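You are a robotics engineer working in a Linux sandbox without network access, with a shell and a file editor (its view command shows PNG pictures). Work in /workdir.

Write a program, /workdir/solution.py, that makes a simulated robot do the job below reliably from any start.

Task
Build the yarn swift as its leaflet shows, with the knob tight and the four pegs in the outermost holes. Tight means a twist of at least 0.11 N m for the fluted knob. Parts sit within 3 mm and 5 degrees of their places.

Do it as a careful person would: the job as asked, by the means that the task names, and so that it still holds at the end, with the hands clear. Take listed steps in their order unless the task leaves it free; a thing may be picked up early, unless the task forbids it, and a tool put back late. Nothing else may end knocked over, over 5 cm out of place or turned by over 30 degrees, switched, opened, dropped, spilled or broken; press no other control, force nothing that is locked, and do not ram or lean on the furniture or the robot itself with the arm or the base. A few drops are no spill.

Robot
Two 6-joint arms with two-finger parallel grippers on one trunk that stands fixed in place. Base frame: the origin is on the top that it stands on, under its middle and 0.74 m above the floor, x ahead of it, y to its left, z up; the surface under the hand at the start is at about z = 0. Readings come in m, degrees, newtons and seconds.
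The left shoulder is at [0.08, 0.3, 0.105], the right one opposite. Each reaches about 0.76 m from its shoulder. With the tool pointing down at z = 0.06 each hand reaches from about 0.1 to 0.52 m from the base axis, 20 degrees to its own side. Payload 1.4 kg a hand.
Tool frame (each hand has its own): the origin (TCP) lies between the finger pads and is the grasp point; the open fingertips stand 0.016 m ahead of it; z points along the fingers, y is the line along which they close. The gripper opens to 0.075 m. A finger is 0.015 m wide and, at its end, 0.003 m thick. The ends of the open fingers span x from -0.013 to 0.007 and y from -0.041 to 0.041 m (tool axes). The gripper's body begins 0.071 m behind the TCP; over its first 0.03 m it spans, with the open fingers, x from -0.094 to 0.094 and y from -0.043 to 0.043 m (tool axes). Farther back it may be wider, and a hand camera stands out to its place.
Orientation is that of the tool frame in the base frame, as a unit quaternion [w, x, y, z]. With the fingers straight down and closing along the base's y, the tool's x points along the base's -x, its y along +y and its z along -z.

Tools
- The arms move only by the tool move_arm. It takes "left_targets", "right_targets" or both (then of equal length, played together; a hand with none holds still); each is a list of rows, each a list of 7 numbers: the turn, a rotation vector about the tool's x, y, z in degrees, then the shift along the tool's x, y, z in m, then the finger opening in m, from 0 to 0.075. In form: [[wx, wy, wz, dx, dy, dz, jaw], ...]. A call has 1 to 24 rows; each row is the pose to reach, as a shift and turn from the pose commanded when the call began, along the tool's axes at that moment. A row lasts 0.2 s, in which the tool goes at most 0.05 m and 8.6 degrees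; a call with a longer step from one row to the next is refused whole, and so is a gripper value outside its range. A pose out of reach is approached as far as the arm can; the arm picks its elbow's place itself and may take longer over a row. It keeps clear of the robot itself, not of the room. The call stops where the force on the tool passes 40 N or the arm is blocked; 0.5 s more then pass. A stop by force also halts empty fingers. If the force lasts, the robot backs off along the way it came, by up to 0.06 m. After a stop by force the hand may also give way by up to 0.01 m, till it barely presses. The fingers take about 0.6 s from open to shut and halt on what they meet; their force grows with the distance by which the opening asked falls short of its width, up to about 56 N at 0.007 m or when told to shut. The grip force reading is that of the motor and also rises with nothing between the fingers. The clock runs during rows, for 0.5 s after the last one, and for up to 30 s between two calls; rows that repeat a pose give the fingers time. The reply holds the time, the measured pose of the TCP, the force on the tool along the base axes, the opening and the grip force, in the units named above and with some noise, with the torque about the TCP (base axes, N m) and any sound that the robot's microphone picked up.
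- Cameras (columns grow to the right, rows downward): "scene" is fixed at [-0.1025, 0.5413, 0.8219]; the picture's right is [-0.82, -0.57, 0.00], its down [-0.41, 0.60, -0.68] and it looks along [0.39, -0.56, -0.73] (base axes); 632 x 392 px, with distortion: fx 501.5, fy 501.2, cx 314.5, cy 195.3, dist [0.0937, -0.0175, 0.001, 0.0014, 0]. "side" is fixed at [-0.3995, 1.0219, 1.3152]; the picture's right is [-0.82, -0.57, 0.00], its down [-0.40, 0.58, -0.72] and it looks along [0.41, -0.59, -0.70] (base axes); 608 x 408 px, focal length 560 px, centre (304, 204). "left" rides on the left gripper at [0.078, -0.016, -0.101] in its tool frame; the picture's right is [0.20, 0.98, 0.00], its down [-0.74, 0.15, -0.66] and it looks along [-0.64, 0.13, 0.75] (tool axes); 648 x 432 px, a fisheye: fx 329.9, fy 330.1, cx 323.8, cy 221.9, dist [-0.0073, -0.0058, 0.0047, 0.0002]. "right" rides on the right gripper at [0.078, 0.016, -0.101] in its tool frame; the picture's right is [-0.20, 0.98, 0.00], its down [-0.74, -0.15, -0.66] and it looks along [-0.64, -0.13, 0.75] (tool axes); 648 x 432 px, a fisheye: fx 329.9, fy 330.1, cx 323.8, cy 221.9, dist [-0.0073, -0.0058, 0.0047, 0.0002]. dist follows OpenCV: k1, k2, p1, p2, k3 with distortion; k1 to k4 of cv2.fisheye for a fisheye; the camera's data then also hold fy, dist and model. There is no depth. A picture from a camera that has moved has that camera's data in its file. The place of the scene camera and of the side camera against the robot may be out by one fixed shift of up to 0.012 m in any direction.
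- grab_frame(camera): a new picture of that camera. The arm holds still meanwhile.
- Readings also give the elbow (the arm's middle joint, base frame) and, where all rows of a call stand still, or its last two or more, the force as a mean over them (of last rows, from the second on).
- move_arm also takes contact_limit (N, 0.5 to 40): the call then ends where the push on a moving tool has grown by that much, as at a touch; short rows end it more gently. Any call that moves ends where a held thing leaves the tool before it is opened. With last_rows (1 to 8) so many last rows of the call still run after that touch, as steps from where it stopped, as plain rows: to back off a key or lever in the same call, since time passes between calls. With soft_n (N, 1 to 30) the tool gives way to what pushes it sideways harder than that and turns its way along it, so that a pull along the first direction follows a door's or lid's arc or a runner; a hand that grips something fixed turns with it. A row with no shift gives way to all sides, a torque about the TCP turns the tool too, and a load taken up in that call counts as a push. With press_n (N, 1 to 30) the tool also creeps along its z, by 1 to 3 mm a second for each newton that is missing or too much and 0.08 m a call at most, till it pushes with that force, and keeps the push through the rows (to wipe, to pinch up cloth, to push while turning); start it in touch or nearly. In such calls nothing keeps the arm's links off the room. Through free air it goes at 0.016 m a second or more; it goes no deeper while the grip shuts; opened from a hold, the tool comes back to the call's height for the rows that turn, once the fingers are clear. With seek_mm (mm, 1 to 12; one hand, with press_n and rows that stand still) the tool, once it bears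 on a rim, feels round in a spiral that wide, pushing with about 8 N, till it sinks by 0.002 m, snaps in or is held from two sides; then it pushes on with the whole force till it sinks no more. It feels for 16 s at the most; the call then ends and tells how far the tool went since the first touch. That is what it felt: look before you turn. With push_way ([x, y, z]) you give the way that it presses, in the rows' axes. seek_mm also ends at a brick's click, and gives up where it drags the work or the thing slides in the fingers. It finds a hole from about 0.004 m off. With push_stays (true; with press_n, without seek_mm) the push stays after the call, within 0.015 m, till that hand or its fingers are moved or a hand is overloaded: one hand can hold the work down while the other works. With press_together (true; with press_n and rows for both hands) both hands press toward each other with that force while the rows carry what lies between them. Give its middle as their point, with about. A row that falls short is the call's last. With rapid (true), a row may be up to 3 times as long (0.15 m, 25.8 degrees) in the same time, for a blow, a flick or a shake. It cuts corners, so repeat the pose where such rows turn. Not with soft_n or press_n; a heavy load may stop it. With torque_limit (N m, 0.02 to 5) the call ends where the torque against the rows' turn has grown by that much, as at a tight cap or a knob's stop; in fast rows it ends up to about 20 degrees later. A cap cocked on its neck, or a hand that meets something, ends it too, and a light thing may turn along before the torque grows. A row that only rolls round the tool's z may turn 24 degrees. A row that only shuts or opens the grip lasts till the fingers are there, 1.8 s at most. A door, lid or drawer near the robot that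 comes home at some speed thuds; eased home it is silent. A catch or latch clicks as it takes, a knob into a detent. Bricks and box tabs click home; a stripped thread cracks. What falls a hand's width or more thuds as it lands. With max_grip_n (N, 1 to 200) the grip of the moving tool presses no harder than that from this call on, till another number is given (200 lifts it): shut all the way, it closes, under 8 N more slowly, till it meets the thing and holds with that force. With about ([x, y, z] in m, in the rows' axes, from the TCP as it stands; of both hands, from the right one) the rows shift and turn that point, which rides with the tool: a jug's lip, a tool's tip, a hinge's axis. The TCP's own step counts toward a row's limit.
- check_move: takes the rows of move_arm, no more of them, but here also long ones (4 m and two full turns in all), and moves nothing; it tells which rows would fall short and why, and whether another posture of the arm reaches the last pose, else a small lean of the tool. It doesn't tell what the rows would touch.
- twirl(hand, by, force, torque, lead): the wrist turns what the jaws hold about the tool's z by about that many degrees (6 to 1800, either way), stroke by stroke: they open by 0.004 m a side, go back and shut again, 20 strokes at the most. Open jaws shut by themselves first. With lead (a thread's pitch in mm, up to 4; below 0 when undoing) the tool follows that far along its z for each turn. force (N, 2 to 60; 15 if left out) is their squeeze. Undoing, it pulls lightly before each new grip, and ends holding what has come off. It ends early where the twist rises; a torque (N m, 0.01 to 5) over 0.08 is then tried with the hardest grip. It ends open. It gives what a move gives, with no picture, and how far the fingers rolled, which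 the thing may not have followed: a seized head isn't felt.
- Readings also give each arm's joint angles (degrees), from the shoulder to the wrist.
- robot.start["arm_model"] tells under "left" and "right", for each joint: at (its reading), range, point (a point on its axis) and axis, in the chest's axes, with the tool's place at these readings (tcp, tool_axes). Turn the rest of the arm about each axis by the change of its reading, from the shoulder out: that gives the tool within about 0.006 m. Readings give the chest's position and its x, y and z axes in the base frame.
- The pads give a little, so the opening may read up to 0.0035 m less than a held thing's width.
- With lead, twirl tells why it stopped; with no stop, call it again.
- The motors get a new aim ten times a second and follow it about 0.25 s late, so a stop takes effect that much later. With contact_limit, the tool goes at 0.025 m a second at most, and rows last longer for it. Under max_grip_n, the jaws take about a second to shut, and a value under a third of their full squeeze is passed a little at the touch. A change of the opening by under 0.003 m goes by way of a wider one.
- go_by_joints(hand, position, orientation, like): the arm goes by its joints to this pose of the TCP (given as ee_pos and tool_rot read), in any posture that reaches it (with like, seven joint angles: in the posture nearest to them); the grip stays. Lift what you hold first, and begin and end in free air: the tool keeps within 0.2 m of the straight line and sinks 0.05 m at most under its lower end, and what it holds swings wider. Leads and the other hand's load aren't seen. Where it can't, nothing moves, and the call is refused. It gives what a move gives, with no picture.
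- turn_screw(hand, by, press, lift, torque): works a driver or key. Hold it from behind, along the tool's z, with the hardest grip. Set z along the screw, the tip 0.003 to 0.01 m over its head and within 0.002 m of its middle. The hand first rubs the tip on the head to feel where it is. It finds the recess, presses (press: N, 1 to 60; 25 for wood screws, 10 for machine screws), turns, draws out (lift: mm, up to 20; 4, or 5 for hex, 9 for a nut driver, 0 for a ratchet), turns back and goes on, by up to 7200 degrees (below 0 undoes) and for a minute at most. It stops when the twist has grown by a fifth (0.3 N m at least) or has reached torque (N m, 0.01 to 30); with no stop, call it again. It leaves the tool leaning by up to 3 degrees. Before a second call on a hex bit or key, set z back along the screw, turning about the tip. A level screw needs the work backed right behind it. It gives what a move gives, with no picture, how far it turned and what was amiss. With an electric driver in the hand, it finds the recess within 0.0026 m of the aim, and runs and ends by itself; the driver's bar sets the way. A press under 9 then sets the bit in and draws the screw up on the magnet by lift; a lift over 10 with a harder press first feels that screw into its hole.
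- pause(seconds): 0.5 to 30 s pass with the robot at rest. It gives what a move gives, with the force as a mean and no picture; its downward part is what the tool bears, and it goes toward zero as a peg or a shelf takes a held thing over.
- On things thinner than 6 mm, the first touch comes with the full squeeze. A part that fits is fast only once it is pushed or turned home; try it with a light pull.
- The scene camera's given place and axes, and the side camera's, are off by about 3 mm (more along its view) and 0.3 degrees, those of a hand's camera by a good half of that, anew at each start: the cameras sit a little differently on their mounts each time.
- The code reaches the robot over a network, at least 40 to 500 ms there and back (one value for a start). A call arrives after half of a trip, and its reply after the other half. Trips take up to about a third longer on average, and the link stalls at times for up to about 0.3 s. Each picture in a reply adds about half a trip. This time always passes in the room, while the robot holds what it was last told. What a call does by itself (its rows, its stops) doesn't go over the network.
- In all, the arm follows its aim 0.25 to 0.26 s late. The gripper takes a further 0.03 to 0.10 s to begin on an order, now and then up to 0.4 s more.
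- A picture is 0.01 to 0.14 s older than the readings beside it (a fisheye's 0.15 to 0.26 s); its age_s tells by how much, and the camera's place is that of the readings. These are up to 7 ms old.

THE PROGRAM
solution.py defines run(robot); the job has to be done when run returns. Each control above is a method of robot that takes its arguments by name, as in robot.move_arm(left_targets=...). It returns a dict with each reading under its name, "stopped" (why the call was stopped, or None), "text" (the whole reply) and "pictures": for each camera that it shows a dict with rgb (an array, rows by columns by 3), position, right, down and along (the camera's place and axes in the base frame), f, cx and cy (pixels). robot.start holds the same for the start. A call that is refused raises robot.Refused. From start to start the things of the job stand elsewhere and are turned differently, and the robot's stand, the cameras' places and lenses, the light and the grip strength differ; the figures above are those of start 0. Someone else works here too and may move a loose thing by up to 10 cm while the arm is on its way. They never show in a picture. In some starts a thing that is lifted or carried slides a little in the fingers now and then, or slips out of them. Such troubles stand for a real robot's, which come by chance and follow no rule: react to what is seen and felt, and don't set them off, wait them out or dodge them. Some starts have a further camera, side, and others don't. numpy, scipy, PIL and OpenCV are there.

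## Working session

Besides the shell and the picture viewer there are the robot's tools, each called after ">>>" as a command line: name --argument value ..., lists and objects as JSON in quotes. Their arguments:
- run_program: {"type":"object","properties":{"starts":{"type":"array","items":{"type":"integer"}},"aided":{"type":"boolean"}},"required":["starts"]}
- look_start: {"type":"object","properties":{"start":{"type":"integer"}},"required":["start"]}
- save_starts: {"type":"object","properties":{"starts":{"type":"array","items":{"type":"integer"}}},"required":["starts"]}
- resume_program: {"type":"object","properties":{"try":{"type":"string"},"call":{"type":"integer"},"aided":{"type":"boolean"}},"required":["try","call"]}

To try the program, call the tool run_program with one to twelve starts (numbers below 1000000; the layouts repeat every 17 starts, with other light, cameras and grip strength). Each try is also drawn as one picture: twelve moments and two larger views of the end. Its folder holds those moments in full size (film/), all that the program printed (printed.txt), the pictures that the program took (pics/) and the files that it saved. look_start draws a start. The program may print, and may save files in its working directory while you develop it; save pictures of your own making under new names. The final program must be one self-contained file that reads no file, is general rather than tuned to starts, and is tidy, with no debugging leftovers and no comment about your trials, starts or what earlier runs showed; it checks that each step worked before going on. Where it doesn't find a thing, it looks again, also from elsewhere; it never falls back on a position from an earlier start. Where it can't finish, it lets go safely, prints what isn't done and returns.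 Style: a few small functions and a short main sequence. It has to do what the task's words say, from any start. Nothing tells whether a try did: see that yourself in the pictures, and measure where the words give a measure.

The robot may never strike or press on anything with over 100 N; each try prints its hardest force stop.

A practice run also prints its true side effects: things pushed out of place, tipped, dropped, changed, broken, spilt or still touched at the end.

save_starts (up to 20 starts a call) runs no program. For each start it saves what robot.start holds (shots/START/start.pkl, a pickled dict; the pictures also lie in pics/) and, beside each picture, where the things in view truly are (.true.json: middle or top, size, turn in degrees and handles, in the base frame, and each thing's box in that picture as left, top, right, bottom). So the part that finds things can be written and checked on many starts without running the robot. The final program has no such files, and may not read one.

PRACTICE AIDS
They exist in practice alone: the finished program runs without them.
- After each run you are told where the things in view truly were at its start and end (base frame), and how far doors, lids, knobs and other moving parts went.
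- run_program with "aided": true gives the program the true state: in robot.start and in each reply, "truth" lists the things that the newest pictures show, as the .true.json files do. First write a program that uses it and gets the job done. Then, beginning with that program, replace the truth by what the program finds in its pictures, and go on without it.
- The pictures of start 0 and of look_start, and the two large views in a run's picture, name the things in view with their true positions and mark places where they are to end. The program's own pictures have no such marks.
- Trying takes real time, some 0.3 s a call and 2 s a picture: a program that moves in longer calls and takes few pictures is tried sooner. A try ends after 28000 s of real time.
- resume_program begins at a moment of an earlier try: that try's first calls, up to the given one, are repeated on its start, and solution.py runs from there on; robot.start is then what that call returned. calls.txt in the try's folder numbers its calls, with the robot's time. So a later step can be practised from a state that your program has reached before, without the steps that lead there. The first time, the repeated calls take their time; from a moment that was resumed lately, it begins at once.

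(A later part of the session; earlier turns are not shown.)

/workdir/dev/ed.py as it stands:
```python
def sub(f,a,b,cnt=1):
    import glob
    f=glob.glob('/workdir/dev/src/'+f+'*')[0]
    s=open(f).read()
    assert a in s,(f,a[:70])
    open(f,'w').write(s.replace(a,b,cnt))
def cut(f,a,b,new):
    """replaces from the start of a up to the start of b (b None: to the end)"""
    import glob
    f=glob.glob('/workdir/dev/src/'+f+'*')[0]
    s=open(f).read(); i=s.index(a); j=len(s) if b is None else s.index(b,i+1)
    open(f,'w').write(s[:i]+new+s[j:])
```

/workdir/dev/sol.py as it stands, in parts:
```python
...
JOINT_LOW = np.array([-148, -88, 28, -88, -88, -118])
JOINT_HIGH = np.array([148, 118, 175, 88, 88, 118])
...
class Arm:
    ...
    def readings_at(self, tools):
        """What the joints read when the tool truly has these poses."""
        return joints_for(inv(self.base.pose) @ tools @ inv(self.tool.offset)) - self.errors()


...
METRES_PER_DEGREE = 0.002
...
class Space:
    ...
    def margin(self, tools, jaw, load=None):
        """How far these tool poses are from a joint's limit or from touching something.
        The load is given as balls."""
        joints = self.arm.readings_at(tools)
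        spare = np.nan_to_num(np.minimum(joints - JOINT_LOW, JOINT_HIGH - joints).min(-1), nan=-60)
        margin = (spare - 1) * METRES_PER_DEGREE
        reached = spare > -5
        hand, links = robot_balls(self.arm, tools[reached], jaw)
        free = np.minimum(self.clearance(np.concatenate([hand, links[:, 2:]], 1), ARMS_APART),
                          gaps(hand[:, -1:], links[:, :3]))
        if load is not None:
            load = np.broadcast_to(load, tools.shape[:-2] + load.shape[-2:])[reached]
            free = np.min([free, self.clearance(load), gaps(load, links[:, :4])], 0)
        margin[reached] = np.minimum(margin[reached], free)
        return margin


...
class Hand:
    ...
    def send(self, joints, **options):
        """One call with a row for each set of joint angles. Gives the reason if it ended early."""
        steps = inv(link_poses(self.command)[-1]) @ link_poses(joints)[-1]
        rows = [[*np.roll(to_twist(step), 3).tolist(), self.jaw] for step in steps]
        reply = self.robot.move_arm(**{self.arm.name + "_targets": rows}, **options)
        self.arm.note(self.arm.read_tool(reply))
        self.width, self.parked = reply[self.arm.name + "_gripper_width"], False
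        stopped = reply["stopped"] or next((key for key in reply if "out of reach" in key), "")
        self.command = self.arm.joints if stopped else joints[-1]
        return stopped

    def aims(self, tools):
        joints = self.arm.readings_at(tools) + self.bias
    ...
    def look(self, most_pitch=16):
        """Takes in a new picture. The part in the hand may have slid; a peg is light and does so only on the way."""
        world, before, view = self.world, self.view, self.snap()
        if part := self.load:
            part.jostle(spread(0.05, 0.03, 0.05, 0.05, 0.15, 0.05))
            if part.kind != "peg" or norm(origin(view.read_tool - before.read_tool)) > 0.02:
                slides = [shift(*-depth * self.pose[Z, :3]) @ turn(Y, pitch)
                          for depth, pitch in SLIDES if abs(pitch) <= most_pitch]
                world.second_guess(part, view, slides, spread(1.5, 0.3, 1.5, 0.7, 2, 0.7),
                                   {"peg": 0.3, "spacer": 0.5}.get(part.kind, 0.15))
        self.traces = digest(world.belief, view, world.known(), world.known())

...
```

```bash
cd /workdir/dev; cat src/70_job*.py; grep -n "class Arm" -A75 src/20_filter*.py
```

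```text
# ---------------------------------------------------------------- taking and putting

def grasp(hand, part, grip, handling):
    hand.travel(shift(z=handling.lift) @ part.pose @ grip, handling.opening)
    for height, tolerance in ((0.025, 0.003), (0, 0.001)):
        watch(hand, part)
        hand.settle(shift(z=height) @ part.pose @ grip, tolerance)
    hand.set_jaw(0.0)
    if not handling.fits(hand.width):
        raise Trouble(f"the grip on the {part.kind} is {1000 * hand.width:.0f} mm wide")


def release(hand, opening, rise):
    """Takes the strain off the arm, opens the fingers and goes up."""
    hand.glide(hand.pose)
    hand.bias = np.zeros(6)
    hand.set_jaw(opening)
    hand.rise(rise)


def pick(hand, part, grip):
    world, handling, tool = hand.world, HANDLING[part.kind], hand.arm.tool
    grasp(hand, part, grip, handling)
    raised = shift(z=handling.lift) @ part.pose @ grip
    part.attach(tool)
    part.jostle(spread(0.7, 2, 0.5, 1, 1, 2))
    part.loosen(spread(rz=15 * (part is world.knob)))
    world.belief.observe(tool, part, grip, spread(0, 0.3, 0, 0.5 * (part.kind != "peg"), 0, 0.5 * (handling is BAR)))
    hand.settle(raised, 0.004)
    hand.look()
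    check_hold(hand)


def tool_above(part, seat, height):
    """The pose of the tool that holds a part this high above a seat."""
    return shift(z=height) @ seat.pose @ inv(part.offset)


def offset_from(seat, part):
    return origin(inv(seat.pose) @ part.pose)


def align(hand, part, seat, tolerance):
    """Looks and corrects, till the part is just above the entry of its seat."""
    for k in range(5):
        watch(hand, seat.parent)
        miss = norm(offset_from(seat, part)[:2])
        above = 0.006 if miss < 0.01 else 0.012
        hand.settle(tool_above(part, seat, seat.entry + above), tolerance, origin(part.offset))
        if k and miss < 0.001 + 2 * tolerance:
            return
    raise Trouble(f"the {part.kind} does not come in line with its place")


def lower_to(hand, goal, seat, tilt=0.1):
    """Lowers the part in the hand, and sees how high above its seat it has stayed."""
    hand.glide(goal, 0.25)
    expect_play(hand.world, hand.world.base_of(seat.parent), tilt)
    hand.look(most_pitch=4)
    check_hold(hand)
    return offset_from(seat, hand.load)[Z]


def wiggle(seed):
    """Small shifts and rocking turns about a point in a part, which swell and fade."""
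    time = np.linspace(0, 2 * np.pi, 25)
    phases = np.random.default_rng(seed).uniform(0, 2 * np.pi, (5, 1))
    x, y, yaw, roll, pitch = np.sin(np.outer([2.3, 1.7, 2.5, 1, 1.3], time) + phases) * np.sin(time / 2) ** 0.4
    rocking = turn(Z, 3 * yaw) @ turn(X, 3 * roll) @ turn(Y, 3 * pitch)
    return shift(0.006 * x, 0.006 * y, 0.015) @ rocking @ shift(z=-0.015)


def slide_down(hand, part, seat):
    """Lowers a part stroke by stroke. Where it catches, the hand wiggles it. A ring slides the last bit by itself."""
    height, catches = offset_from(seat, part)[Z], 0
    low_enough = {"spacer": 0.007, "washer": 0.007, "knob": 0.001}.get(part.kind, 0.0035)
    while catches < 9:
        before, aim = height, height - 0.014 if height > 0.017 else -0.003
        height = lower_to(hand, tool_above(part, seat, aim), seat)
        if aim < 0 and height < low_enough:
            return
        if height > before - 0.004:
            hand.follow(tool_above(part, seat.moved(wiggle(catches)), max(height - 0.008, -0.003)), 0.3)
            height, catches = offset_from(seat, part)[Z], catches + 1
    raise Trouble(f"the {part.kind} does not go down")


def plug_in(hand, peg, seat):
    """Sets a peg in its hole. If it stands on the rim instead, the touch shows how far off the aim was:
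    the tip lies where the line of sight to it meets the rim's level."""
    aim = seat
    for _ in range(4):
        align(hand, peg, aim, 0.0005)
        if (lower_to(hand, tool_above(peg, aim, 0.006), seat, tilt=2) < 0.011
                and lower_to(hand, shift(z=-0.008) @ hand.pose, seat, tilt=2) < 0.0055):
            return
        tip, eye = offset_from(seat, peg), origin(inv(seat.pose) @ hand.pose @ hand.arm.mount)
        tip = eye + (tip - eye) * (seat.entry - eye[Z]) / (tip[Z] - eye[Z])
        aim = aim.moved(shift(*np.clip(-0.7 * tip[:2], -0.002, 0.002)))
        hand.rise(0.025)
    raise Trouble("the peg does not find its hole")


def put(hand, part, seat):
    hand.travel(tool_above(part, seat, seat.hover))
    if seat.parent is hand.world.table:
        hand.glide(tool_above(part, seat, -0.003), 0.2)
    elif part.kind == "peg":
        plug_in(hand, part, seat)
    else:
        align(hand, part, seat, 0.001)
        slide_down(hand, part, seat)
    release(hand, HANDLING[part.kind].opening, seat.hover)
    check_seat(hand, part, seat)


def check_seat(hand, part, seat):
    """Sees that a part which was let go sits in its place."""
    world, on_table = hand.world, seat.parent is hand.world.table
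    part.reset(seat.parent, seat.offset, world.LYING if on_table else spread(0.5, 0.5, 3, 1.5, 1.5, 3))
    expect_play(world, world.base_of(part))
    hand.look()
    miss = to_twist(inv(seat.offset) @ part.offset)
    if not hand.saw(part, 0.3) or miss[Z] > 0.003 or norm(miss[3:5]) > 6:
        raise Trouble(f"the {part.kind} does not sit in its place")
    if not on_table:
        world.belief.observe(part, seat.parent, seat.offset, spread(0.3, 0.3, 0.3, 1, 1))


def recover(hand, part, top):
    """After a failed step the hand rises to this height; if it has lost the part, it looks for it."""
    handling = HANDLING[part.kind]
    held = hand.load is part and handling.fits(hand.width)
    missed = hand.jaw == 0 and part.kind != "peg" and hand.width < (0.002 if hand.saw(part) else 0.012)
    lost = not held and (hand.load is part or missed)
    if lost:
        part.reset(None, part.pose, spread())
    if not held:
        hand.set_jaw(handling.opening)
    if top > origin(hand.pose)[Z]:
        hand.rise(top - origin(hand.pose)[Z])
    expect_play(hand.world, hand.world.foot, tilt=4 if lost else 0.1)
    if lost:
        search(hand, part, [], origin(part.pose))


def bring(world, hands, part, goals):
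    """Takes a part to one of these seats, by way of a stopover if need be; with no seats, puts it down."""
    failures = in_this_grip = 0
    for _ in range(20):
        arm, grip, seat, spin = plan_move(world, part, goals if in_this_grip < 3 else [], failures)
        hand, taking = hands[arm], part.parent is not arm.tool
        start = seat_of(part) if taking else seat.moved(spin)
        top = origin(start.pose @ grip)[Z] + start.hover + 0.01
        try:
            if taking:
                pick(hand, part, grip)
            else:
                put(hand, part, start)
                if seat in goals or not goals:
                    return
        except Trouble as trouble:
            print(f"Trying again, because {trouble}.")
            failures, in_this_grip = failures + 1, in_this_grip + 1
            recover(hand, part, top)
        in_this_grip *= hand.load is part
        if failures > 8:
            break
    raise Trouble(f"the {part.kind} could not be put in its place")


def drag(world, hands, part, end):
    """Slides a thing along the table to a pose. The hand bears most of the weight of the heavy foot."""
    margin, arm, handling, grip = plan_drag(world, part, end)
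    if margin < 0:
        raise Trouble(f"there is no room to slide the {part.kind}")
    hand, relief = hands[arm], 0.018 if part is world.foot else 0.004
    try:
        grasp(hand, part, grip, handling)
        hand.follow(shift(z=relief) @ slides(part.pose, end[None])[:, 0] @ grip, 0.2)
        part.reset(world.table, laid_flat(hand.pose @ inv(grip)), world.LYING)
    finally:
        release(hand, handling.opening, handling.lift)
    watch(hand, part)


# ---------------------------------------------------------------- the steps of the leaflet

def pull_out(world, hands):
    """Slides the parts that are hard to lift where they lie to where there is room."""
    for part in (world.spacer, world.lower, world.upper, world.washer, world.knob):
        if part.parent is world.table and ease_of_lifting(world, part, part.pose[None]) < SNUG:
            if (end := choose_pull(world, part)) is not None:
                drag(world, hands, part, end)


def make_room(world, hands):
    """Moves the foot and the small parts, if the steps to come would be cramped. Gives the foot's site."""
    site = choose_site(world)
    for part in (world.washer, world.knob):
        if not world.upper.rides_on(world.foot) and (places := better_places(world, part, site)):
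            bring(world, hands, part, places)
    if not stands_at(world, site):
        if world.lower.rides_on(world.foot):
            drag(world, hands, world.foot, site)
        else:
            bring(world, hands, world.foot, [table_seat(world, site)])
    return site


def stack(world, hands, part):
    pull_out(world, hands)
    site = world.foot.pose if part is world.spacer else make_room(world, hands)
    bring(world, hands, part, [bolt_seat(world, part, heading_of(site))])


PITCH, KNOB_SEATED, KNOB_OPENING = 0.00125, 0.0775, 0.058
WRIST_GIVE, FIRM_TWIST = 5.7, 0.4  # degrees for each N m, and N m


def plan_stroke(world):
    """The arm, the grip and the headings of the longest roomy stroke that turns the knob clockwise."""
    headings, best = np.arange(360, -360, -5), (0,)
    for arm in world.arms:
        space = Space(world, arm, [world.foot], floor=0.07)
        for tilt in (5, 10, 0, 15, 20, 25):
            grip = shift(z=0.1) @ turn(Y, -tilt) @ DOWN
            tools = shift(*origin(world.foot.pose)) @ turn(Z, headings) @ grip
            margins = np.minimum(space.margin(tools, 0.06), space.margin(shift(z=0.03) @ tools, 0.06))
            for degrees in (180, 120, 60):
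                windows = np.lib.stride_tricks.sliding_window_view(margins, degrees // 5 + 1).min(1)
                score = min(windows.max(), 0.012) * (1 + degrees / 180)
                if score > best[0]:
                    best = score, arm, grip, headings[np.argmax(windows):][:degrees // 5 + 1]
    if best[0] < FEASIBLE:
        raise Trouble("no hand can turn the knob")
    return best[1:]


def turn_knob(hand, grip, headings):
    """One stroke and back. Gives the twist at its end, as told by the lag of the soft wrist."""
    knob = hand.world.knob

    def tools(headings):
        return shift(*origin(knob.pose)[:2]) @ turn(Z, headings) @ grip

    def heading():
        return headings[0] + 20 - (headings[0] + 20 - heading_of(hand.pose @ inv(grip))) % 360

    watch(hand, knob)
    hand.settle(tools(headings[0]), 0.0015)
    hand.set_jaw(0.0)
    if not HANDLING["knob"].fits(hand.width):
        raise Trouble("the knob is not in the hand")
    begin = heading()
    if hand.follow(tools(headings), 0.8, torque_limit=0.2):
        hand.follow(tools([heading() - 5]), 0.3)
    twist, turned = (hand.command - hand.bias - hand.arm.joints)[5] / WRIST_GIVE, heading() - begin
    knob.offset = knob.offset @ turn(Z, turned) @ shift(z=PITCH * turned / 360)
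    knob.loosen(spread(0.1, 0.1, 0.5, 0, 0, 10))
    hand.set_jaw(KNOB_OPENING)
    if twist < FIRM_TWIST:
        hand.follow(tools(np.r_[heading(), headings[headings > heading()][::-1]]))
    return twist


def tighten_knob(world, hands):
    """Turns the knob down stroke by stroke, till it sits on the washer and takes a firm twist."""
    for _ in range(4):
        if not world.knob.rides_on(world.foot):
            stack(world, hands, world.knob)
        arm, grip, headings = plan_stroke(world)
        hand = hands[arm]
        try:
            hand.travel(shift(*origin(world.knob.pose)[:2], 0.03) @ turn(Z, headings[0]) @ grip, KNOB_OPENING)
            for _ in range(3000 // (headings[0] - headings[-1])):
                if turn_knob(hand, grip, headings) >= FIRM_TWIST:
                    hand.rise(0.03)
                    watch(hand, world.knob)
                    if origin(world.knob.offset)[Z] > KNOB_SEATED + 0.003:
                        raise Trouble("the knob sticks before it is down")
                    return
        except Trouble as trouble:
            print(f"Trying again, because {trouble}.")
            recover(hand, world.knob, 0.13)
    raise Trouble("the knob does not get tight")


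def set_pegs(world, hands):
    """Fills the outermost holes, sharing out the pegs so that the moves are roomy."""
    for _ in pegs_to_do(world)[0]:
        make_room(world, hands)
        pegs, holes = pegs_to_do(world)
        direct, _ = rate_pegs(world, pegs, holes)
        rows, columns = linear_sum_assignment(unease(np.maximum(direct, 0)))
        k = np.argmax(direct[rows, columns])
        bring(world, hands, pegs[rows[k]], [holes[columns[k]]])
    if pegs_to_do(world)[0]:
        raise Trouble("a peg is not in its hole")


def put_down(world, hands):
    for hand in hands.values():
        if hand.load:
            bring(world, hands, hand.load, [])


def attempt(world, hands, step):
    """Does a step. If it fails and no part is lost, it is begun anew with empty hands."""
    for tries_left in (2, 1, 0):
        try:
            return step(world, hands)
        except Trouble as trouble:
            if not tries_left or len(world.known()) < len(world.parts):
                raise
            print(f"Beginning the step anew, because {trouble}.")
            world.setbacks += 1
            put_down(world, hands)


def let_go(world, hands):
    """Puts down what a hand still holds and takes both hands away."""
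    for action in [lambda: put_down(world, hands)] + [hand.park for hand in hands.values()]:
        try:
            action()
        except Exception as trouble:
            print(f"The hands are not clear, because {trouble}.")


STEPS = {"finding the parts": survey,
         "the spacer": lambda world, hands: stack(world, hands, world.spacer),
         "the lower arm": lambda world, hands: stack(world, hands, world.lower),
         "the upper arm": lambda world, hands: stack(world, hands, world.upper),
         "the washer": lambda world, hands: stack(world, hands, world.washer),
         "the knob": tighten_knob,
         "the pegs": set_pegs}


def run(robot):
    world, left_to_do = World(robot.start), list(STEPS)
    hands = {arm: Hand(robot, world, arm) for arm in world.arms}
    left, right = hands.values()
    left.partner, right.partner = right, left
    try:
        while left_to_do:
            attempt(world, hands, STEPS[left_to_do[0]])
            del left_to_do[0]
        print("The yarn swift is built.")
    except Exception as trouble:  # whatever the cause, the hands still have to let go
        print(f"Stopped, because {trouble}. Not done: {', '.join(left_to_do)}.")
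    let_go(world, hands)
99:class Arm:
100-    """The model of one robot arm, with the errors of its base, its joints and its camera."""
101-
102-    PLAY = spread(0.7, 0.7, 0.7, 0.2, 0.2, 0.2)
103-
104-    def __init__(self, table, name, start):
105-        belief, self.name, self.side = table.belief, name, 1 if name == "left" else -1
106-        self.stand = shift(0.06, 0.3 * self.side, 0.105)
107-        self.park = np.array([0, 0.17, 0.2, 0, 30, 0])
108-        self.base = link = Frame(belief, table, self.stand, spread(13, 6, 7, 0.5, 1, 0.4))
109-        self.links = []
110-        for (_, axis), error in zip(LINKS, (0.5, 0.7, 0.8, 3, 2, 2.5)):
111-            link = Frame(belief, link, deviation=error * np.eye(6)[3 + axis])
112-            self.links.append(link)
113-        self.tool = Frame(belief, link, FLANGE, self.PLAY)
114-        tool = self.read_tool(start)
115-        self.mount = inv(tool) @ camera_pose(start["pictures"][name])
116-        self.camera = Frame(belief, self.tool, self.mount, spread(1.5, 1.5, 1.5, 0.25, 0.25, 0.25))
117-        self.joints = joints_for(inv(self.stand) @ tool)
118-        self.note(tool)
119-        belief.observe(self.tool, table, tool, spread(4, 4, 4))
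120-
121-    def read_tool(self, reply):
122-        w, x, y, z = reply[self.name + "_tool_rot"]
123-        return pose_of(reply[self.name + "_ee_pos"], Rotation.from_quat([x, y, z, w]).as_matrix())
124-
125-    def note(self, read_tool):
126-        self.latest = read_tool
127-        self.take(read_tool)
128-
129-    def take(self, read_tool):
130-        """Follows a reading. The farther the arm has gone, the less is known of its play."""
131-        joints = joints_for(inv(self.stand) @ read_tool)
132-        keep = 0.99 * np.exp(-norm(joints - self.joints) / 25)
133-        self.joints = joints
134-        for frame, (link, axis), angle in zip(self.links, LINKS, joints):
135-            frame.given = link @ turn(axis, angle)
136-        self.tool.offset = from_twist(keep * to_twist(self.tool.offset))
137-        self.tool.loosen(np.sqrt(1 - keep ** 2) * self.PLAY, keep)
138-
139-    def errors(self):
140-        return np.array([to_twist(frame.offset)[3 + axis] for frame, (_, axis) in zip(self.links, LINKS)])
141-
142-    def readings_at(self, tools):
143-        """What the joints read when the tool truly has these poses."""
144-        return joints_for(inv(self.base.pose) @ tools @ inv(self.tool.offset)) - self.errors()
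145-
146-
147-def camera_pose(picture):
148-    axes = np.array([picture["right"], picture["down"], picture["along"]]).T
149-    return pose_of(picture["position"], Rotation.from_matrix(axes).as_matrix())
```

```bash
cd /workdir/runs; ls | tail -30; grep -l "out of reach" */calls.txt */printed.txt */trace.txt 2>/dev/null
```

```text
040_start113
040_start114
040_start117
040_start118
041_start104
042_start104
043_start119
043_start120
043_start121
043_start123
043_start125
043_start126
043_start128
043_start130
043_start132
043_start133
043_start134
043_start135
044_start200
044_start201
044_start202
044_start203
044_start204
044_start205
044_start207
044_start209
044_start212
044_start214
044_start216
044_start227
002_start0/printed.txt
020_start39/printed.txt
032_start60/printed.txt
034_start60/printed.txt
036_start90/printed.txt
044_start209/printed.txt
020_start39/trace.txt
028_start75/trace.txt
030_start75/trace.txt
032_start60/trace.txt
034_start60/trace.txt
036_start86/trace.txt
036_start90/trace.txt
040_start106/trace.txt
043_start135/trace.txt
```

```bash
cd /workdir/runs; for r in 036_start86 040_start106 043_start135 036_start90; do echo "== $r"; grep -n -B3 -A3 "out of reach" $r/trace.txt | cut -c1-260 | head -40; done; cat 044_start209/printed.txt | cut -c1-300
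```

```text
== 036_start86
370-340   673 r turn_knob>turn_knob 18 tcp [372.4 -299.5 97.9] lag [-0.0 -0.1 -0.3 0.3 0.2 0.5] miss [-0.3 -0.9 -2.0] w 34.1 tq [0.02 -0.05 0.05] 
371-341   678 r turn_knob>turn_knob 17 tcp [373.0 -299.1 97.7] lag [-0.1 -0.3 -0.1 0.5 0.3 2.0] miss [0.2 -0.4 -2.2] w 34.1 tq [0.13 0.59 0.03] stopped in row 17 (right hand): the torque grew by the amount asked; the commanded pose is now the measured one
372-342   679 r turn_knob>turn_knob 5 tcp [372.6 -300.4 98.0] lag [0.1 -0.4 -0.0 0.5 0.3 3.0] miss [-0.2 -1.7 -2.1] w 34.1 tq [0.08 0.12 0.49] 
373:343   681 r turn_knob>turn_knob>set_jaw 3 tcp [372.6 -300.1 97.6] lag [-0.0 -0.4 -0.0 0.7 0.4 3.4] miss [-0.2 -1.4 -2.5] w 58.1 tq [0.04 0.04 0.00] right hand out of reach, approached as far as the arm can right hand out of reach, approached as far as the 
374-343   681   TWIST 0.53 knob z 76.3
375-344   682 r rise 5 tcp [371.9 -298.5 127.6] lag [-0.3 -0.2 0.2 -0.5 -0.0 -0.7] miss [-0.6 1.7 -0.0] w 58.1 
376-345   682   LOOK  foo98/40 low100/40 upp99/93 spa0/7 was84/38 kno97/40 knob err [1.3 0.3 -1.0] tilt 1.9/0 foot err [1.5 0.5 -0.1] tilt 0.1/0 lower arm err [0.7 0.6 -0.1] tilt 0.2/0 yaw 0.2
== 040_start106
130-128   253   LOOK slide_down foo97/40 low*79/54 upp90/64 spa59/27 was70/48 kno100/29  inhand [31.7 -0.1 13.9] off [-0.4 0.6 20.2] lower arm err [0.7 0.3 1.1] tilt 0.2/0 yaw -0.2 foot err [1.1 -0.3 0.9] tilt 0.1/0
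131-129   255 l slide_down 4 tcp [272.3 168.8 69.3] lag [-0.1 -0.2 -0.0 -0.5 0.9 -0.3] miss [0.0 0.3 0.3] w 33.6 
132-130   255   LOOK slide_down foo100/40 low*54/55 upp86/56 spa56/32 was62/48 kno100/29 GUESS [-3 -0 6 -0 16 0] inhand [34.8 -0.0 3.1] off [2.7 2.0 17.3] lower arm err [1.4 -0.1 10.7] tilt 17.5/0 yaw 0.0 foot err [1.1 -0.4 0.9] tilt 0.1/0
133:131   264 l slide_down 24 tcp [273.5 170.0 72.0] lag [0.7 -2.9 2.5 -2.9 -0.8 0.8] miss [1.4 1.5 0.1] w 33.6 left hand out of reach, approached as far as the arm can left hand out of reach, approached as far as the arm can: row 19 (row 19: joint 6 at its en
134-132   266 l slide_down 5 tcp [273.9 169.8 70.4] lag [0.6 1.4 1.0 -1.4 -0.8 1.4] miss [2.5 1.4 10.9] w 33.6 
135-133   266   LOOK slide_down foo100/40 low*74/71 upp92/40 spa77/35 was57/46 kno100/28 GUESS [2 -0 -10 0 -8 -0] inhand [32.7 0.1 10.9] off [-0.6 -0.4 2.8] lower arm err [0.7 0.0 -0.4] tilt 7.9/8 yaw -0.2 foot err [1.2 0.5 0.9] tilt 0.1/0
136-134   272 l  3 tcp [273.7 170.1 70.2] lag [-0.1 -0.2 -0.2 -0.2 0.9 -0.1] miss [-0.1 0.1 -0.4] w 33.6 
== 043_start135
45- 46   127   FIND washer True 2 [0.77 0.37 0.24 0.23 0.41 0.12 0.26 0.23 0.06] [212.3 -227.4 -0.0]
46- 47   131 r drag>drag 3 tcp [122.6 -199.0 131.5] lag [0.4 -0.1 0.1 -0.1 -0.1 0.4] miss [0.8 -0.4 0.3] w 57.6 
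47- 48   132 r drag>drag>set_jaw 3 tcp [122.6 -199.0 131.6] lag [0.4 -0.1 0.1 -0.1 -0.1 0.4] miss [0.8 -0.4 0.4] w 57.6 
48: 49   133 r drag>drag>rise 5 tcp [123.3 -198.5 159.4] lag [0.2 0.2 -1.4 1.3 0.0 0.2] miss [0.8 0.5 -5.4] w 57.6 right hand out of reach, approached as far as the arm can right hand out of reach, approached as far as the arm can: row 3 (row 3: joint 4 at its
49- 49   133 !!! Beginning the step anew, because the washer had to be looked for.
50- 49   133 === PICK spacer right [344.2 -510.8 -0.0] posture [-36.56 0.35 0.02 36.92 9.99 0.01]
51- 50   138 r pick>travel 17 tcp [342.0 -511.2 70.3] lag [0.1 0.5 -0.1 -0.3 0.6 -0.1] miss [-2.3 -0.7 2.5] w 73.5 
== 036_start90
25- 29    56 r drag>travel>park 11 tcp [174.6 -496.1 201.9] lag [-0.3 0.3 0.2 -0.7 -0.1 0.1] miss [-0.4 3.1 2.0] w 0.0 
26- 30    59 l drag>drag>travel 9 tcp [182.3 280.6 71.6] lag [-0.2 0.4 0.7 -0.6 0.3 -0.3] miss [0.1 -0.5 3.5] w 60.2 
27- 31    59   LOOK drag>drag low95/85 blo100/40 peg93/40 lower arm err [0.7 1.9 -0.0] tilt 0.1/0 yaw -0.3
28: 32    61 l drag>drag>settle 5 tcp [184.4 279.5 46.9] lag [0.3 -0.0 0.9 -0.5 0.2 0.0] miss [2.0 -1.6 3.8] w 60.2 left hand out of reach, approached as far as the arm can left hand out of reach, approached as far as the arm can: row 5 (row 5: the arm would m
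29- 33    62 l drag>drag 3 tcp [184.4 279.5 46.9] lag [-0.0 0.0 0.0 -0.0 0.0 -0.0] miss [-0.0 -0.0 0.0] w 60.2 
30- 34    63 l drag>drag>set_jaw 3 tcp [184.3 279.5 46.9] lag [0.0 0.0 -0.0 -0.0 -0.0 0.0] miss [-0.1 -0.0 0.0] w 60.2 
31- 35    65 l drag>drag>rise 6 tcp [183.1 280.7 96.0] lag [-0.3 -0.1 -0.2 -0.2 -0.1 -0.1] miss [-1.2 1.1 -0.9] w 60.2 
32: 35    65 !!! Beginning the step anew, because the left arm was stopped (left hand out of reach, approached as far as the arm can).
33- 35    65 === DRAG lower arm [139.7 238.9 -0.0] by [32.0 -29.8 0.0 0.0 -0.0 -2.4]
34- 36    69 l drag>drag>travel 3 tcp [183.0 283.6 67.6] lag [-1.0 -0.0 -0.1 0.3 0.1 -1.1] miss [0.6 2.2 -0.4] w 60.2 
35- 37    69   LOOK drag>drag low95/77 blo100/40 peg92/40 lower arm err [0.6 1.4 -0.0] tilt 0.1/0 yaw -0.2
36: 38    70 l drag>drag>settle 4 tcp [183.7 284.1 49.8] lag [-1.4 0.3 1.4 -1.2 0.0 -1.0] miss [1.5 3.0 6.7] w 60.2 left hand out of reach, approached as far as the arm can left hand out of reach, approached as far as the arm can: row 2 (row 2: the arm would m
37- 39    72 l drag>drag 3 tcp [183.7 284.1 49.8] lag [-0.0 0.0 0.0 -0.0 0.0 -0.0] miss [-0.0 -0.0 0.0] w 60.2 
38- 40    73 l drag>drag>set_jaw 3 tcp [183.7 284.1 49.8] lag [-0.0 0.0 0.0 -0.0 0.0 -0.0] miss [-0.0 -0.0 0.0] w 60.2 
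39- 41    75 l drag>drag>rise 6 tcp [181.8 283.3 98.9] lag [0.5 0.1 -0.2 -0.3 -0.0 0.5] miss [-1.8 -0.8 -0.9] w 60.2 
40: 41    75 !!! Beginning the step anew, because the left arm was stopped (left hand out of reach, approached as far as the arm can).
41- 41    75 === DRAG lower arm [139.6 238.4 -0.0] by [32.0 -29.8 -0.0 -0.0 -0.0 -2.4]
42- 42    79 l drag>drag>travel 3 tcp [180.6 282.9 66.4] lag [-0.6 0.1 -0.4 0.0 0.0 -0.7] miss [-1.6 2.0 -1.5] w 60.2 
43- 43    79   LOOK drag>drag low95/86 blo100/40 peg93/40 lower arm err [0.8 2.1 -0.0] tilt 0.1/0 yaw -0.4
44: 44    80 l drag>drag>settle 4 tcp [181.5 283.3 55.9] lag [-0.5 0.5 2.8 -3.4 -0.2 -0.4] miss [-1.0 2.0 13.1] w 60.2 left hand out of reach, approached as far as the arm can left hand out of reach, approached as far as the arm can: row 2 (row 2: the arm woul
45- 45    82 l drag>drag 3 tcp [181.4 283.3 55.8] lag [0.0 0.0 -0.0 0.0 -0.0 0.0] miss [-0.1 -0.0 -0.1] w 60.2 
46- 46    83 l drag>drag>set_jaw 3 tcp [181.4 283.3 55.8] lag [0.0 0.0 -0.0 0.0 -0.0 0.0] miss [-0.1 -0.0 -0.1] w 60.2 
47- 47    85 l drag>drag>rise 6 tcp [179.3 282.4 104.1] lag [0.4 0.2 -0.4 -0.1 0.1 0.4] miss [-2.0 -0.8 -1.6] w 60.2 
48: 47    85 !!! Stopped, because the left arm was stopped (left hand out of reach, approached as far as the arm can). Not done: the spacer, the lower arm, the upper arm, the washer, the knob, the pegs.
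49- 47    85 
50-    "the spacer": lambda world, hands: stack(world, hands, world.spacer),
51-                                       ~~~~~^^^^^^^^^^^^^^^^^^^^^^^^^^^^
--
72-    ~~~~~~~~~~~~^^^^^^^^^^^^^^^^^^^^^^^^^^^^^^^^^^
73-  File "solution.py", line 1450, in pass_by
74-    raise Trouble(f"the {self.arm.name} arm was stopped ({stopped})")
75:<run_path>.Trouble: the left arm was stopped (left hand out of reach, approached as far as the arm can)
76-
77- 48    87 l park 8 tcp [160.3 472.7 198.2] lag [0.7 -0.1 -0.3 0.1 -0.8 0.4] miss [0.2 -0.4 -1.8] w 60.2 
78- 48    87 !!! retries 2 35:left arm was stopped (left hand out of r 41:left arm was stopped (left hand out of r calls 48 sim 87 real 163
Trying again, because the left arm was stopped (left hand out of reach, approached as far as the arm can).
Trying again, because the left arm was stopped (left hand out of reach, approached as far as the arm can).
Trying again, because the left arm was stopped (left hand out of reach, approached as far as the arm can).
Trying again, because the left arm was stopped (left hand out of reach, approached as far as the arm can).
Trying again, because the left arm was stopped (left hand out of reach, approached as far as the arm can).
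Trying again, because the left arm was stopped (left hand out of reach, approached as far as the arm can).
Trying again, because the left arm was stopped (left hand out of reach, approached as far as the arm can).
Trying again, because the left arm was stopped (left hand out of reach, approached as far as the arm can).
Trying again, because the left arm was stopped (left hand out of reach, approached as far as the arm can).
Beginning the step anew, because the lower arm could not be put in its place.
The yarn swift is built.
```

```bash
cd /workdir/runs; grep -h "out of reach" 036_start90/trace.txt 043_start135/trace.txt 040_start106/trace.txt 036_start86/trace.txt 020_start39/trace.txt 032_start60/trace.txt 028_start75/trace.txt | grep -o "out of reach.*" | cut -c1-420 | sort | uniq -c; ls 044_start209; sed -n 1,90p 044_start209/calls.txt | cut -c1-200
```

```text
      1 out of reach, approached as far as the arm can left hand out of reach, approached as far as the arm can: row 1 (row 1: the arm would meet the other arm; short by 0.001 m and 4.0 degrees)
      2 out of reach, approached as far as the arm can left hand out of reach, approached as far as the arm can: row 1 (row 1: the arm would meet the other arm; short by 0.005 m and 0.0 degrees)
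      1 out of reach, approached as far as the arm can left hand out of reach, approached as far as the arm can: row 1 (row 1: the arm would meet the other arm; short by 0.006 m and 0.0 degrees)
      1 out of reach, approached as far as the arm can left hand out of reach, approached as far as the arm can: row 1 (row 1: the arm would meet the other arm; short by 0.008 m and 0.0 degrees)
      1 out of reach, approached as far as the arm can left hand out of reach, approached as far as the arm can: row 1 (row 1: the arm would meet the other arm; short by 0.009 m and 0.0 degrees)
      1 out of reach, approached as far as the arm can left hand out of reach, approached as far as the arm can: row 1 (row 1: the arm would meet the other arm; short by 0.01 m and 0.0 degrees)
      1 out of reach, approached as far as the arm can left hand out of reach, approached as far as the arm can: row 1 (row 1: the arm would meet the robot's body; short by 0.006 m and 0.0 degrees)
      1 out of reach, approached as far as the arm can left hand out of reach, approached as far as the arm can: row 1 (row 1: the arm would meet the robot's body; short by 0.007 m and 0.0 degrees)
      3 out of reach, approached as far as the arm can left hand out of reach, approached as far as the arm can: row 1 (row 1: the arm would meet the robot's body; short by 0.008 m and 0.0 degrees)
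      2 out of reach, approached as far as the arm can left hand out of reach, approached as far as the arm can: row 1 (row 1: the arm would meet the robot's body; short by 0.008 m and 1.0 degrees)
      3 out of reach, approached as far as the arm can left hand out of reach, approached as far as the arm can: row 1 (row 1: the arm would meet the robot's body; short by 0.009 m and 0.0 degrees)
      1 out of reach, approached as far as the arm can left hand out of reach, approached as far as the arm can: row 1 (row 1: the arm would meet the robot's body; short by 0.009 m and 1.0 degrees)
      6 out of reach, approached as far as the arm can left hand out of reach, approached as far as the arm can: row 1 (row 1: the arm would meet the robot's body; short by 0.01 m and 0.0 degrees)
      1 out of reach, approached as far as the arm can left hand out of reach, approached as far as the arm can: row 1 (row 1: the arm would meet the robot's body; short by 0.01 m and 1.0 degrees)
      1 out of reach, approached as far as the arm can left hand out of reach, approached as far as the arm can: row 1 (row 1: the arm would meet the robot's body; short by 0.011 m and 1.0 degrees)
      1 out of reach, approached as far as the arm can left hand out of reach, approached as far as the arm can: row 1 (row 1: the arm would meet the robot's body; short by 0.017 m and 2.0 degrees)
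      1 out of reach, approached as far as the arm can left hand out of reach, approached as far as the arm can: row 1 (row 1: the arm would meet the robot's body; short by 0.02 m and 2.0 degrees)
      1 out of reach, approached as far as the arm can left hand out of reach, approached as far as the arm can: row 19 (row 19: joint 6 at its end (1 is at the shoulder); short by 0.005 m and 1.0 degrees)
      1 out of reach, approached as far as the arm can left hand out of reach, approached as far as the arm can: row 2 (row 2: the arm would meet the other arm; short by 0.004 m and 0.0 degrees)
      1 out of reach, approached as far as the arm can left hand out of reach, approached as far as the arm can: row 2 (row 2: the arm would meet the other arm; short by 0.005 m and 0.0 degrees)
      2 out of reach, approached as far as the arm can left hand out of reach, approached as far as the arm can: row 2 (row 2: the arm would meet the other arm; short by 0.006 m and 0.0 degrees)
      2 out of reach, approached as far as the arm can left hand out of reach, approached as far as the arm can: row 2 (row 2: the arm would meet the other arm; short by 0.009 m and 0.0 degrees)
      1 out of reach, approached as far as the arm can left hand out of reach, approached as far as the arm can: row 2 (row 2: the arm would meet the other arm; short by 0.01 m and 0.0 degrees)
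      1 out of reach, approached as far as the arm can left hand out of reach, approached as far as the arm can: row 2 (row 2: the arm would meet the other arm; short by 0.013 m and 0.0 degrees)
      1 out of reach, approached as far as the arm can left hand out of reach, approached as far as the arm can: row 2 (row 2: the arm would meet the robot's body; short by 0.007 m and 0.0 degrees)
      1 out of reach, approached as far as the arm can left hand out of reach, approached as far as the arm can: row 2 (row 2: the arm would meet the robot's body; short by 0.007 m and 1.0 degrees)
      1 out of reach, approached as far as the arm can left hand out of reach, approached as far as the arm can: row 2 (row 2: the arm would meet the robot's body; short by 0.013 m and 0.0 degrees)
      1 out of reach, approached as far as the arm can left hand out of reach, approached as far as the arm can: row 3 (row 3: joint 4 at its end (1 is at the shoulder); short by 0.004 m and 0.0 degrees)
      1 out of reach, approached as far as the arm can left hand out of reach, approached as far as the arm can: row 4 (row 4: the arm would meet the other arm; short by 0.003 m and 0.0 degrees)
      1 out of reach, approached as far as the arm can left hand out of reach, approached as far as the arm can: row 4 (row 4: the arm would meet the robot's body; short by 0.015 m and 5.0 degrees)
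      1 out of reach, approached as far as the arm can left hand out of reach, approached as far as the arm can: row 5 (row 5: the arm would meet the robot's body; short by 0.003 m and 0.0 degrees)
      1 out of reach, approached as far as the arm can left hand out of reach, approached as far as the arm can: row 8 (row 8: the arm would meet the other arm; short by 0.006 m and 2.0 degrees)
      1 out of reach, approached as far as the arm can right hand out of reach, approached as far as the arm can: row 1 (row 1: the arm can't take that pose from this posture; short by 0.0 m and 3.0 degrees)
      1 out of reach, approached as far as the arm can right hand out of reach, approached as far as the arm can: row 3 (row 3: joint 4 at its end (1 is at the shoulder); short by 0.005 m and 0.0 degrees)
      3 out of reach, approached as far as the arm can)
     14 out of reach, approached as far as the arm can).
      1 out of reach, approached as far as the arm can). Not done: the spacer, the lower arm, the upper arm, the washer, the knob, the pegs.
     19 out of reach, approached as far as the arm can; trying again
calls.txt
film
film.png
pics
printed.txt
solution.py
1 1.6 s move_arm
2 4.1 s move_arm
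3 5.7 s move_arm
4 5.8 s grab_frame
5 7.5 s move_arm
6 7.6 s grab_frame
7 9.7 s move_arm
8 9.8 s grab_frame
9 12.7 s move_arm
10 12.8 s grab_frame
11 17.1 s move_arm
12 17.2 s grab_frame
13 19.4 s move_arm
14 19.4 s grab_frame
15 22.0 s move_arm
16 23.6 s move_arm
17 23.7 s grab_frame
18 25.4 s move_arm
19 25.5 s grab_frame
20 27.7 s move_arm
21 27.8 s grab_frame
22 30.8 s move_arm
23 30.9 s grab_frame
24 35.2 s move_arm
25 35.3 s grab_frame
26 37.4 s move_arm
27 37.5 s grab_frame
28 40.1 s move_arm
29 63.6 s move_arm
30 66.0 s move_arm
31 66.1 s grab_frame
32 67.8 s move_arm
33 67.9 s grab_frame
34 69.6 s move_arm
35 71.0 s move_arm
36 72.4 s move_arm
37 73.8 s move_arm
38 75.7 s move_arm
39 79.1 s move_arm
40 80.3 s move_arm
41 81.8 s move_arm
42 83.6 s move_arm
43 83.7 s grab_frame
44 86.5 s move_arm
45 90.7 s move_arm
46 90.8 s grab_frame
47 92.5 s move_arm
48 92.6 s grab_frame
49 94.5 s move_arm
50 95.9 s move_arm
51 97.3 s move_arm
52 98.8 s move_arm
53 100.2 s move_arm
54 102.0 s move_arm
55 102.2 s grab_frame
56 105.8 s move_arm
57 106.0 s grab_frame
58 107.5 s move_arm
59 108.9 s move_arm
60 110.3 s move_arm
61 110.5 s grab_frame
62 112.0 s move_arm
63 113.4 s move_arm
64 114.8 s move_arm
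65 116.2 s move_arm
66 117.6 s move_arm
67 117.8 s grab_frame
68 119.5 s move_arm
69 119.7 s grab_frame
70 121.4 s move_arm
71 121.5 s grab_frame
72 123.5 s move_arm
73 123.6 s grab_frame
74 125.5 s move_arm
75 125.6 s grab_frame
76 128.1 s move_arm
77 128.2 s grab_frame
78 130.7 s move_arm
79 132.1 s move_arm
80 134.3 s move_arm
81 134.5 s grab_frame
82 145.5 s move_arm
83 145.6 s grab_frame
84 147.7 s move_arm
85 147.8 s grab_frame
86 149.8 s move_arm
87 151.2 s move_arm
88 152.7 s move_arm
89 154.1 s move_arm
90 155.7 s move_arm
```

```bash
cd /workdir/dev; python - <<'E'
from ed import *
sub('20','''        self.park = np.array([0, 0.17, 0.2, 0, 30, 0])
''','''        self.park, self.barred = np.array([0, 0.17, 0.2, 0, 30, 0]), []
''')
sub('60','''        self.command = self.arm.joints if stopped else joints[-1]
''','''        self.command = self.arm.joints if stopped else joints[-1]
        if stopped and "would meet the robot's body" in reply["text"]:
            self.arm.barred.append(self.arm.joints)
''')
sub('50','''        """How far these tool poses are from a joint's limit or from touching something.
        The load is given as balls."""
        joints = self.arm.readings_at(tools)
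        spare = np.nan_to_num(np.minimum(joints - JOINT_LOW, JOINT_HIGH - joints).min(-1), nan=-60)
        margin = (spare - 1) * METRES_PER_DEGREE
''','''        """How far these tool poses are from a joint's limit, from a posture that the robot has barred,
        or from touching something. The load is given as balls."""
        joints = self.arm.readings_at(tools)
        spare = np.nan_to_num(np.minimum(joints - JOINT_LOW, JOINT_HIGH - joints).min(-1), nan=-60)
        for barred in self.arm.barred:
            spare = np.fmin(spare, abs(joints - barred).max(-1) - 5)
        margin = (spare - 1) * METRES_PER_DEGREE
''')
sub('60','''        """Takes in a new picture. The part in the hand may have slid; a peg is light and does so only on the way."""
''','''        """Takes in a new picture. The part in the hand may have slid; a peg is light and does so only on the way.
        A slide of a peg or of the glossy spacer takes stronger proof."""
''')
E
cat tr.sh; cat mkstate.py | head -60; cat resume.py | head -80; ls
```

```text
#!/bin/bash
# tr.sh run_start from to [width]
awk -v a=$2 -v b=$3 '$1>=a && $1<=b' /workdir/runs/$1*/trace.txt | sed -E 's/ (blo|spa|was|kno)[0-9]+\/[0-9]+//g; s/ w [0-9.]+ *$//; s/lower arm/low/g; s/upper arm/upp/g; s/^ *([0-9]+) +[0-9]+ +/\1 /; s/put>//' | cut -c1-${4:-230}
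"""mkstate.py run version n1 n2 ...: the program's state after these calls -> runs/.../state_n.py (embeds it)"""
from replay import *
import base64,zlib
run=glob.glob('/workdir/runs/'+sys.argv[1]+'*')[0]; m=module(sys.argv[2]); N=[int(a) for a in sys.argv[3:]]; R=Robot(run,max(N)+1); H=[]
init=m.Hand.__init__
def init2(h,*a): init(h,*a); H.append(h)
m.Hand.__init__=init2; m.print=lambda *a:None; do=R._do
def do2(name):
    if R.n in N:
        keep=[(h.robot,h.view,h.traces) for h in H]
        for h in H:
            h.robot,h.traces=None,[]
            if h.view: h.view=copy.copy(h.view); h.view.tones=h.view.clear=h.view.glare=None
        blob=pickle.dumps((H[0].world,H)); open(run+'/state_%d.pkl'%R.n,'wb').write(blob)
        open(run+'/state_%d.py'%R.n,'w').write('\n_STATE=%r\n'%base64.b64encode(zlib.compress(blob)))
        for h,k in zip(H,keep): h.robot,h.view,h.traces=k
    return do(name)
R._do=do2
try: m.run(R)
except Done: pass

def _restore(robot):
    import pickle,base64,zlib,io
    class U(pickle.Unpickler):
        def find_class(s,mod,name): return globals()[name] if mod=='sol' else super().find_class(mod,name)
    W,H=U(io.BytesIO(zlib.decompress(base64.b64decode(_STATE)))).load()
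    for h in H: h.robot=robot
    for p in W.parts: p.become(p.kind)
    W.setbacks=0
    return W,H
def _run(robot): _experiment(*_restore(robot))
ba0.py
ba7.pkl
base.py
build.py
cal7.txt
col.py
ed.py
em0.py
exp.py
exp_base.py
exp_body.py
exp_catch.py
exp_k.py
exp_l.py
exp_near.py
exp_near2.py
exp_near3.py
exp_p.py
exp_step.py
fing.py
fit0.py
geo.py
hook.py
kin0.py
lay.py
lint.py
mask_left.npy
mask_right.npy
mkstate.py
mont.py
off.py
poses7.pkl
replay.py
resume.py
sol.py
src
t1.py
t2.py
t_al.py
t_b90.py
t_b91.py
t_b92.py
t_b93.py
t_b94.py
t_b95.py
t_base.py
t_base2.py
t_base3.py
t_base4.py
t_clean.py
t_det.py
t_dry.py
t_ev.py
t_fr.py
t_fr2.py
t_gap.py
t_gap2.py
t_gl.py
t_hold.py
t_hook.py
t_ins.py
t_l5.py
t_l5b.py
t_lean.py
t_lean2.py
t_lf.py
t_miss.py
t_mv.py
t_near.py
t_osc.py
t_osc2.py
t_peg.py
t_peg2.py
t_peg3.py
t_pl.py
t_px.py
t_r.py
t_red.py
t_rm.py
t_room.py
t_rooms.py
t_sag.py
t_seq.py
t_show.py
t_sl.py
t_slid.py
t_st.py
t_x.py
t_y.py
t_z.py
tr.sh
versions
vis.py
```

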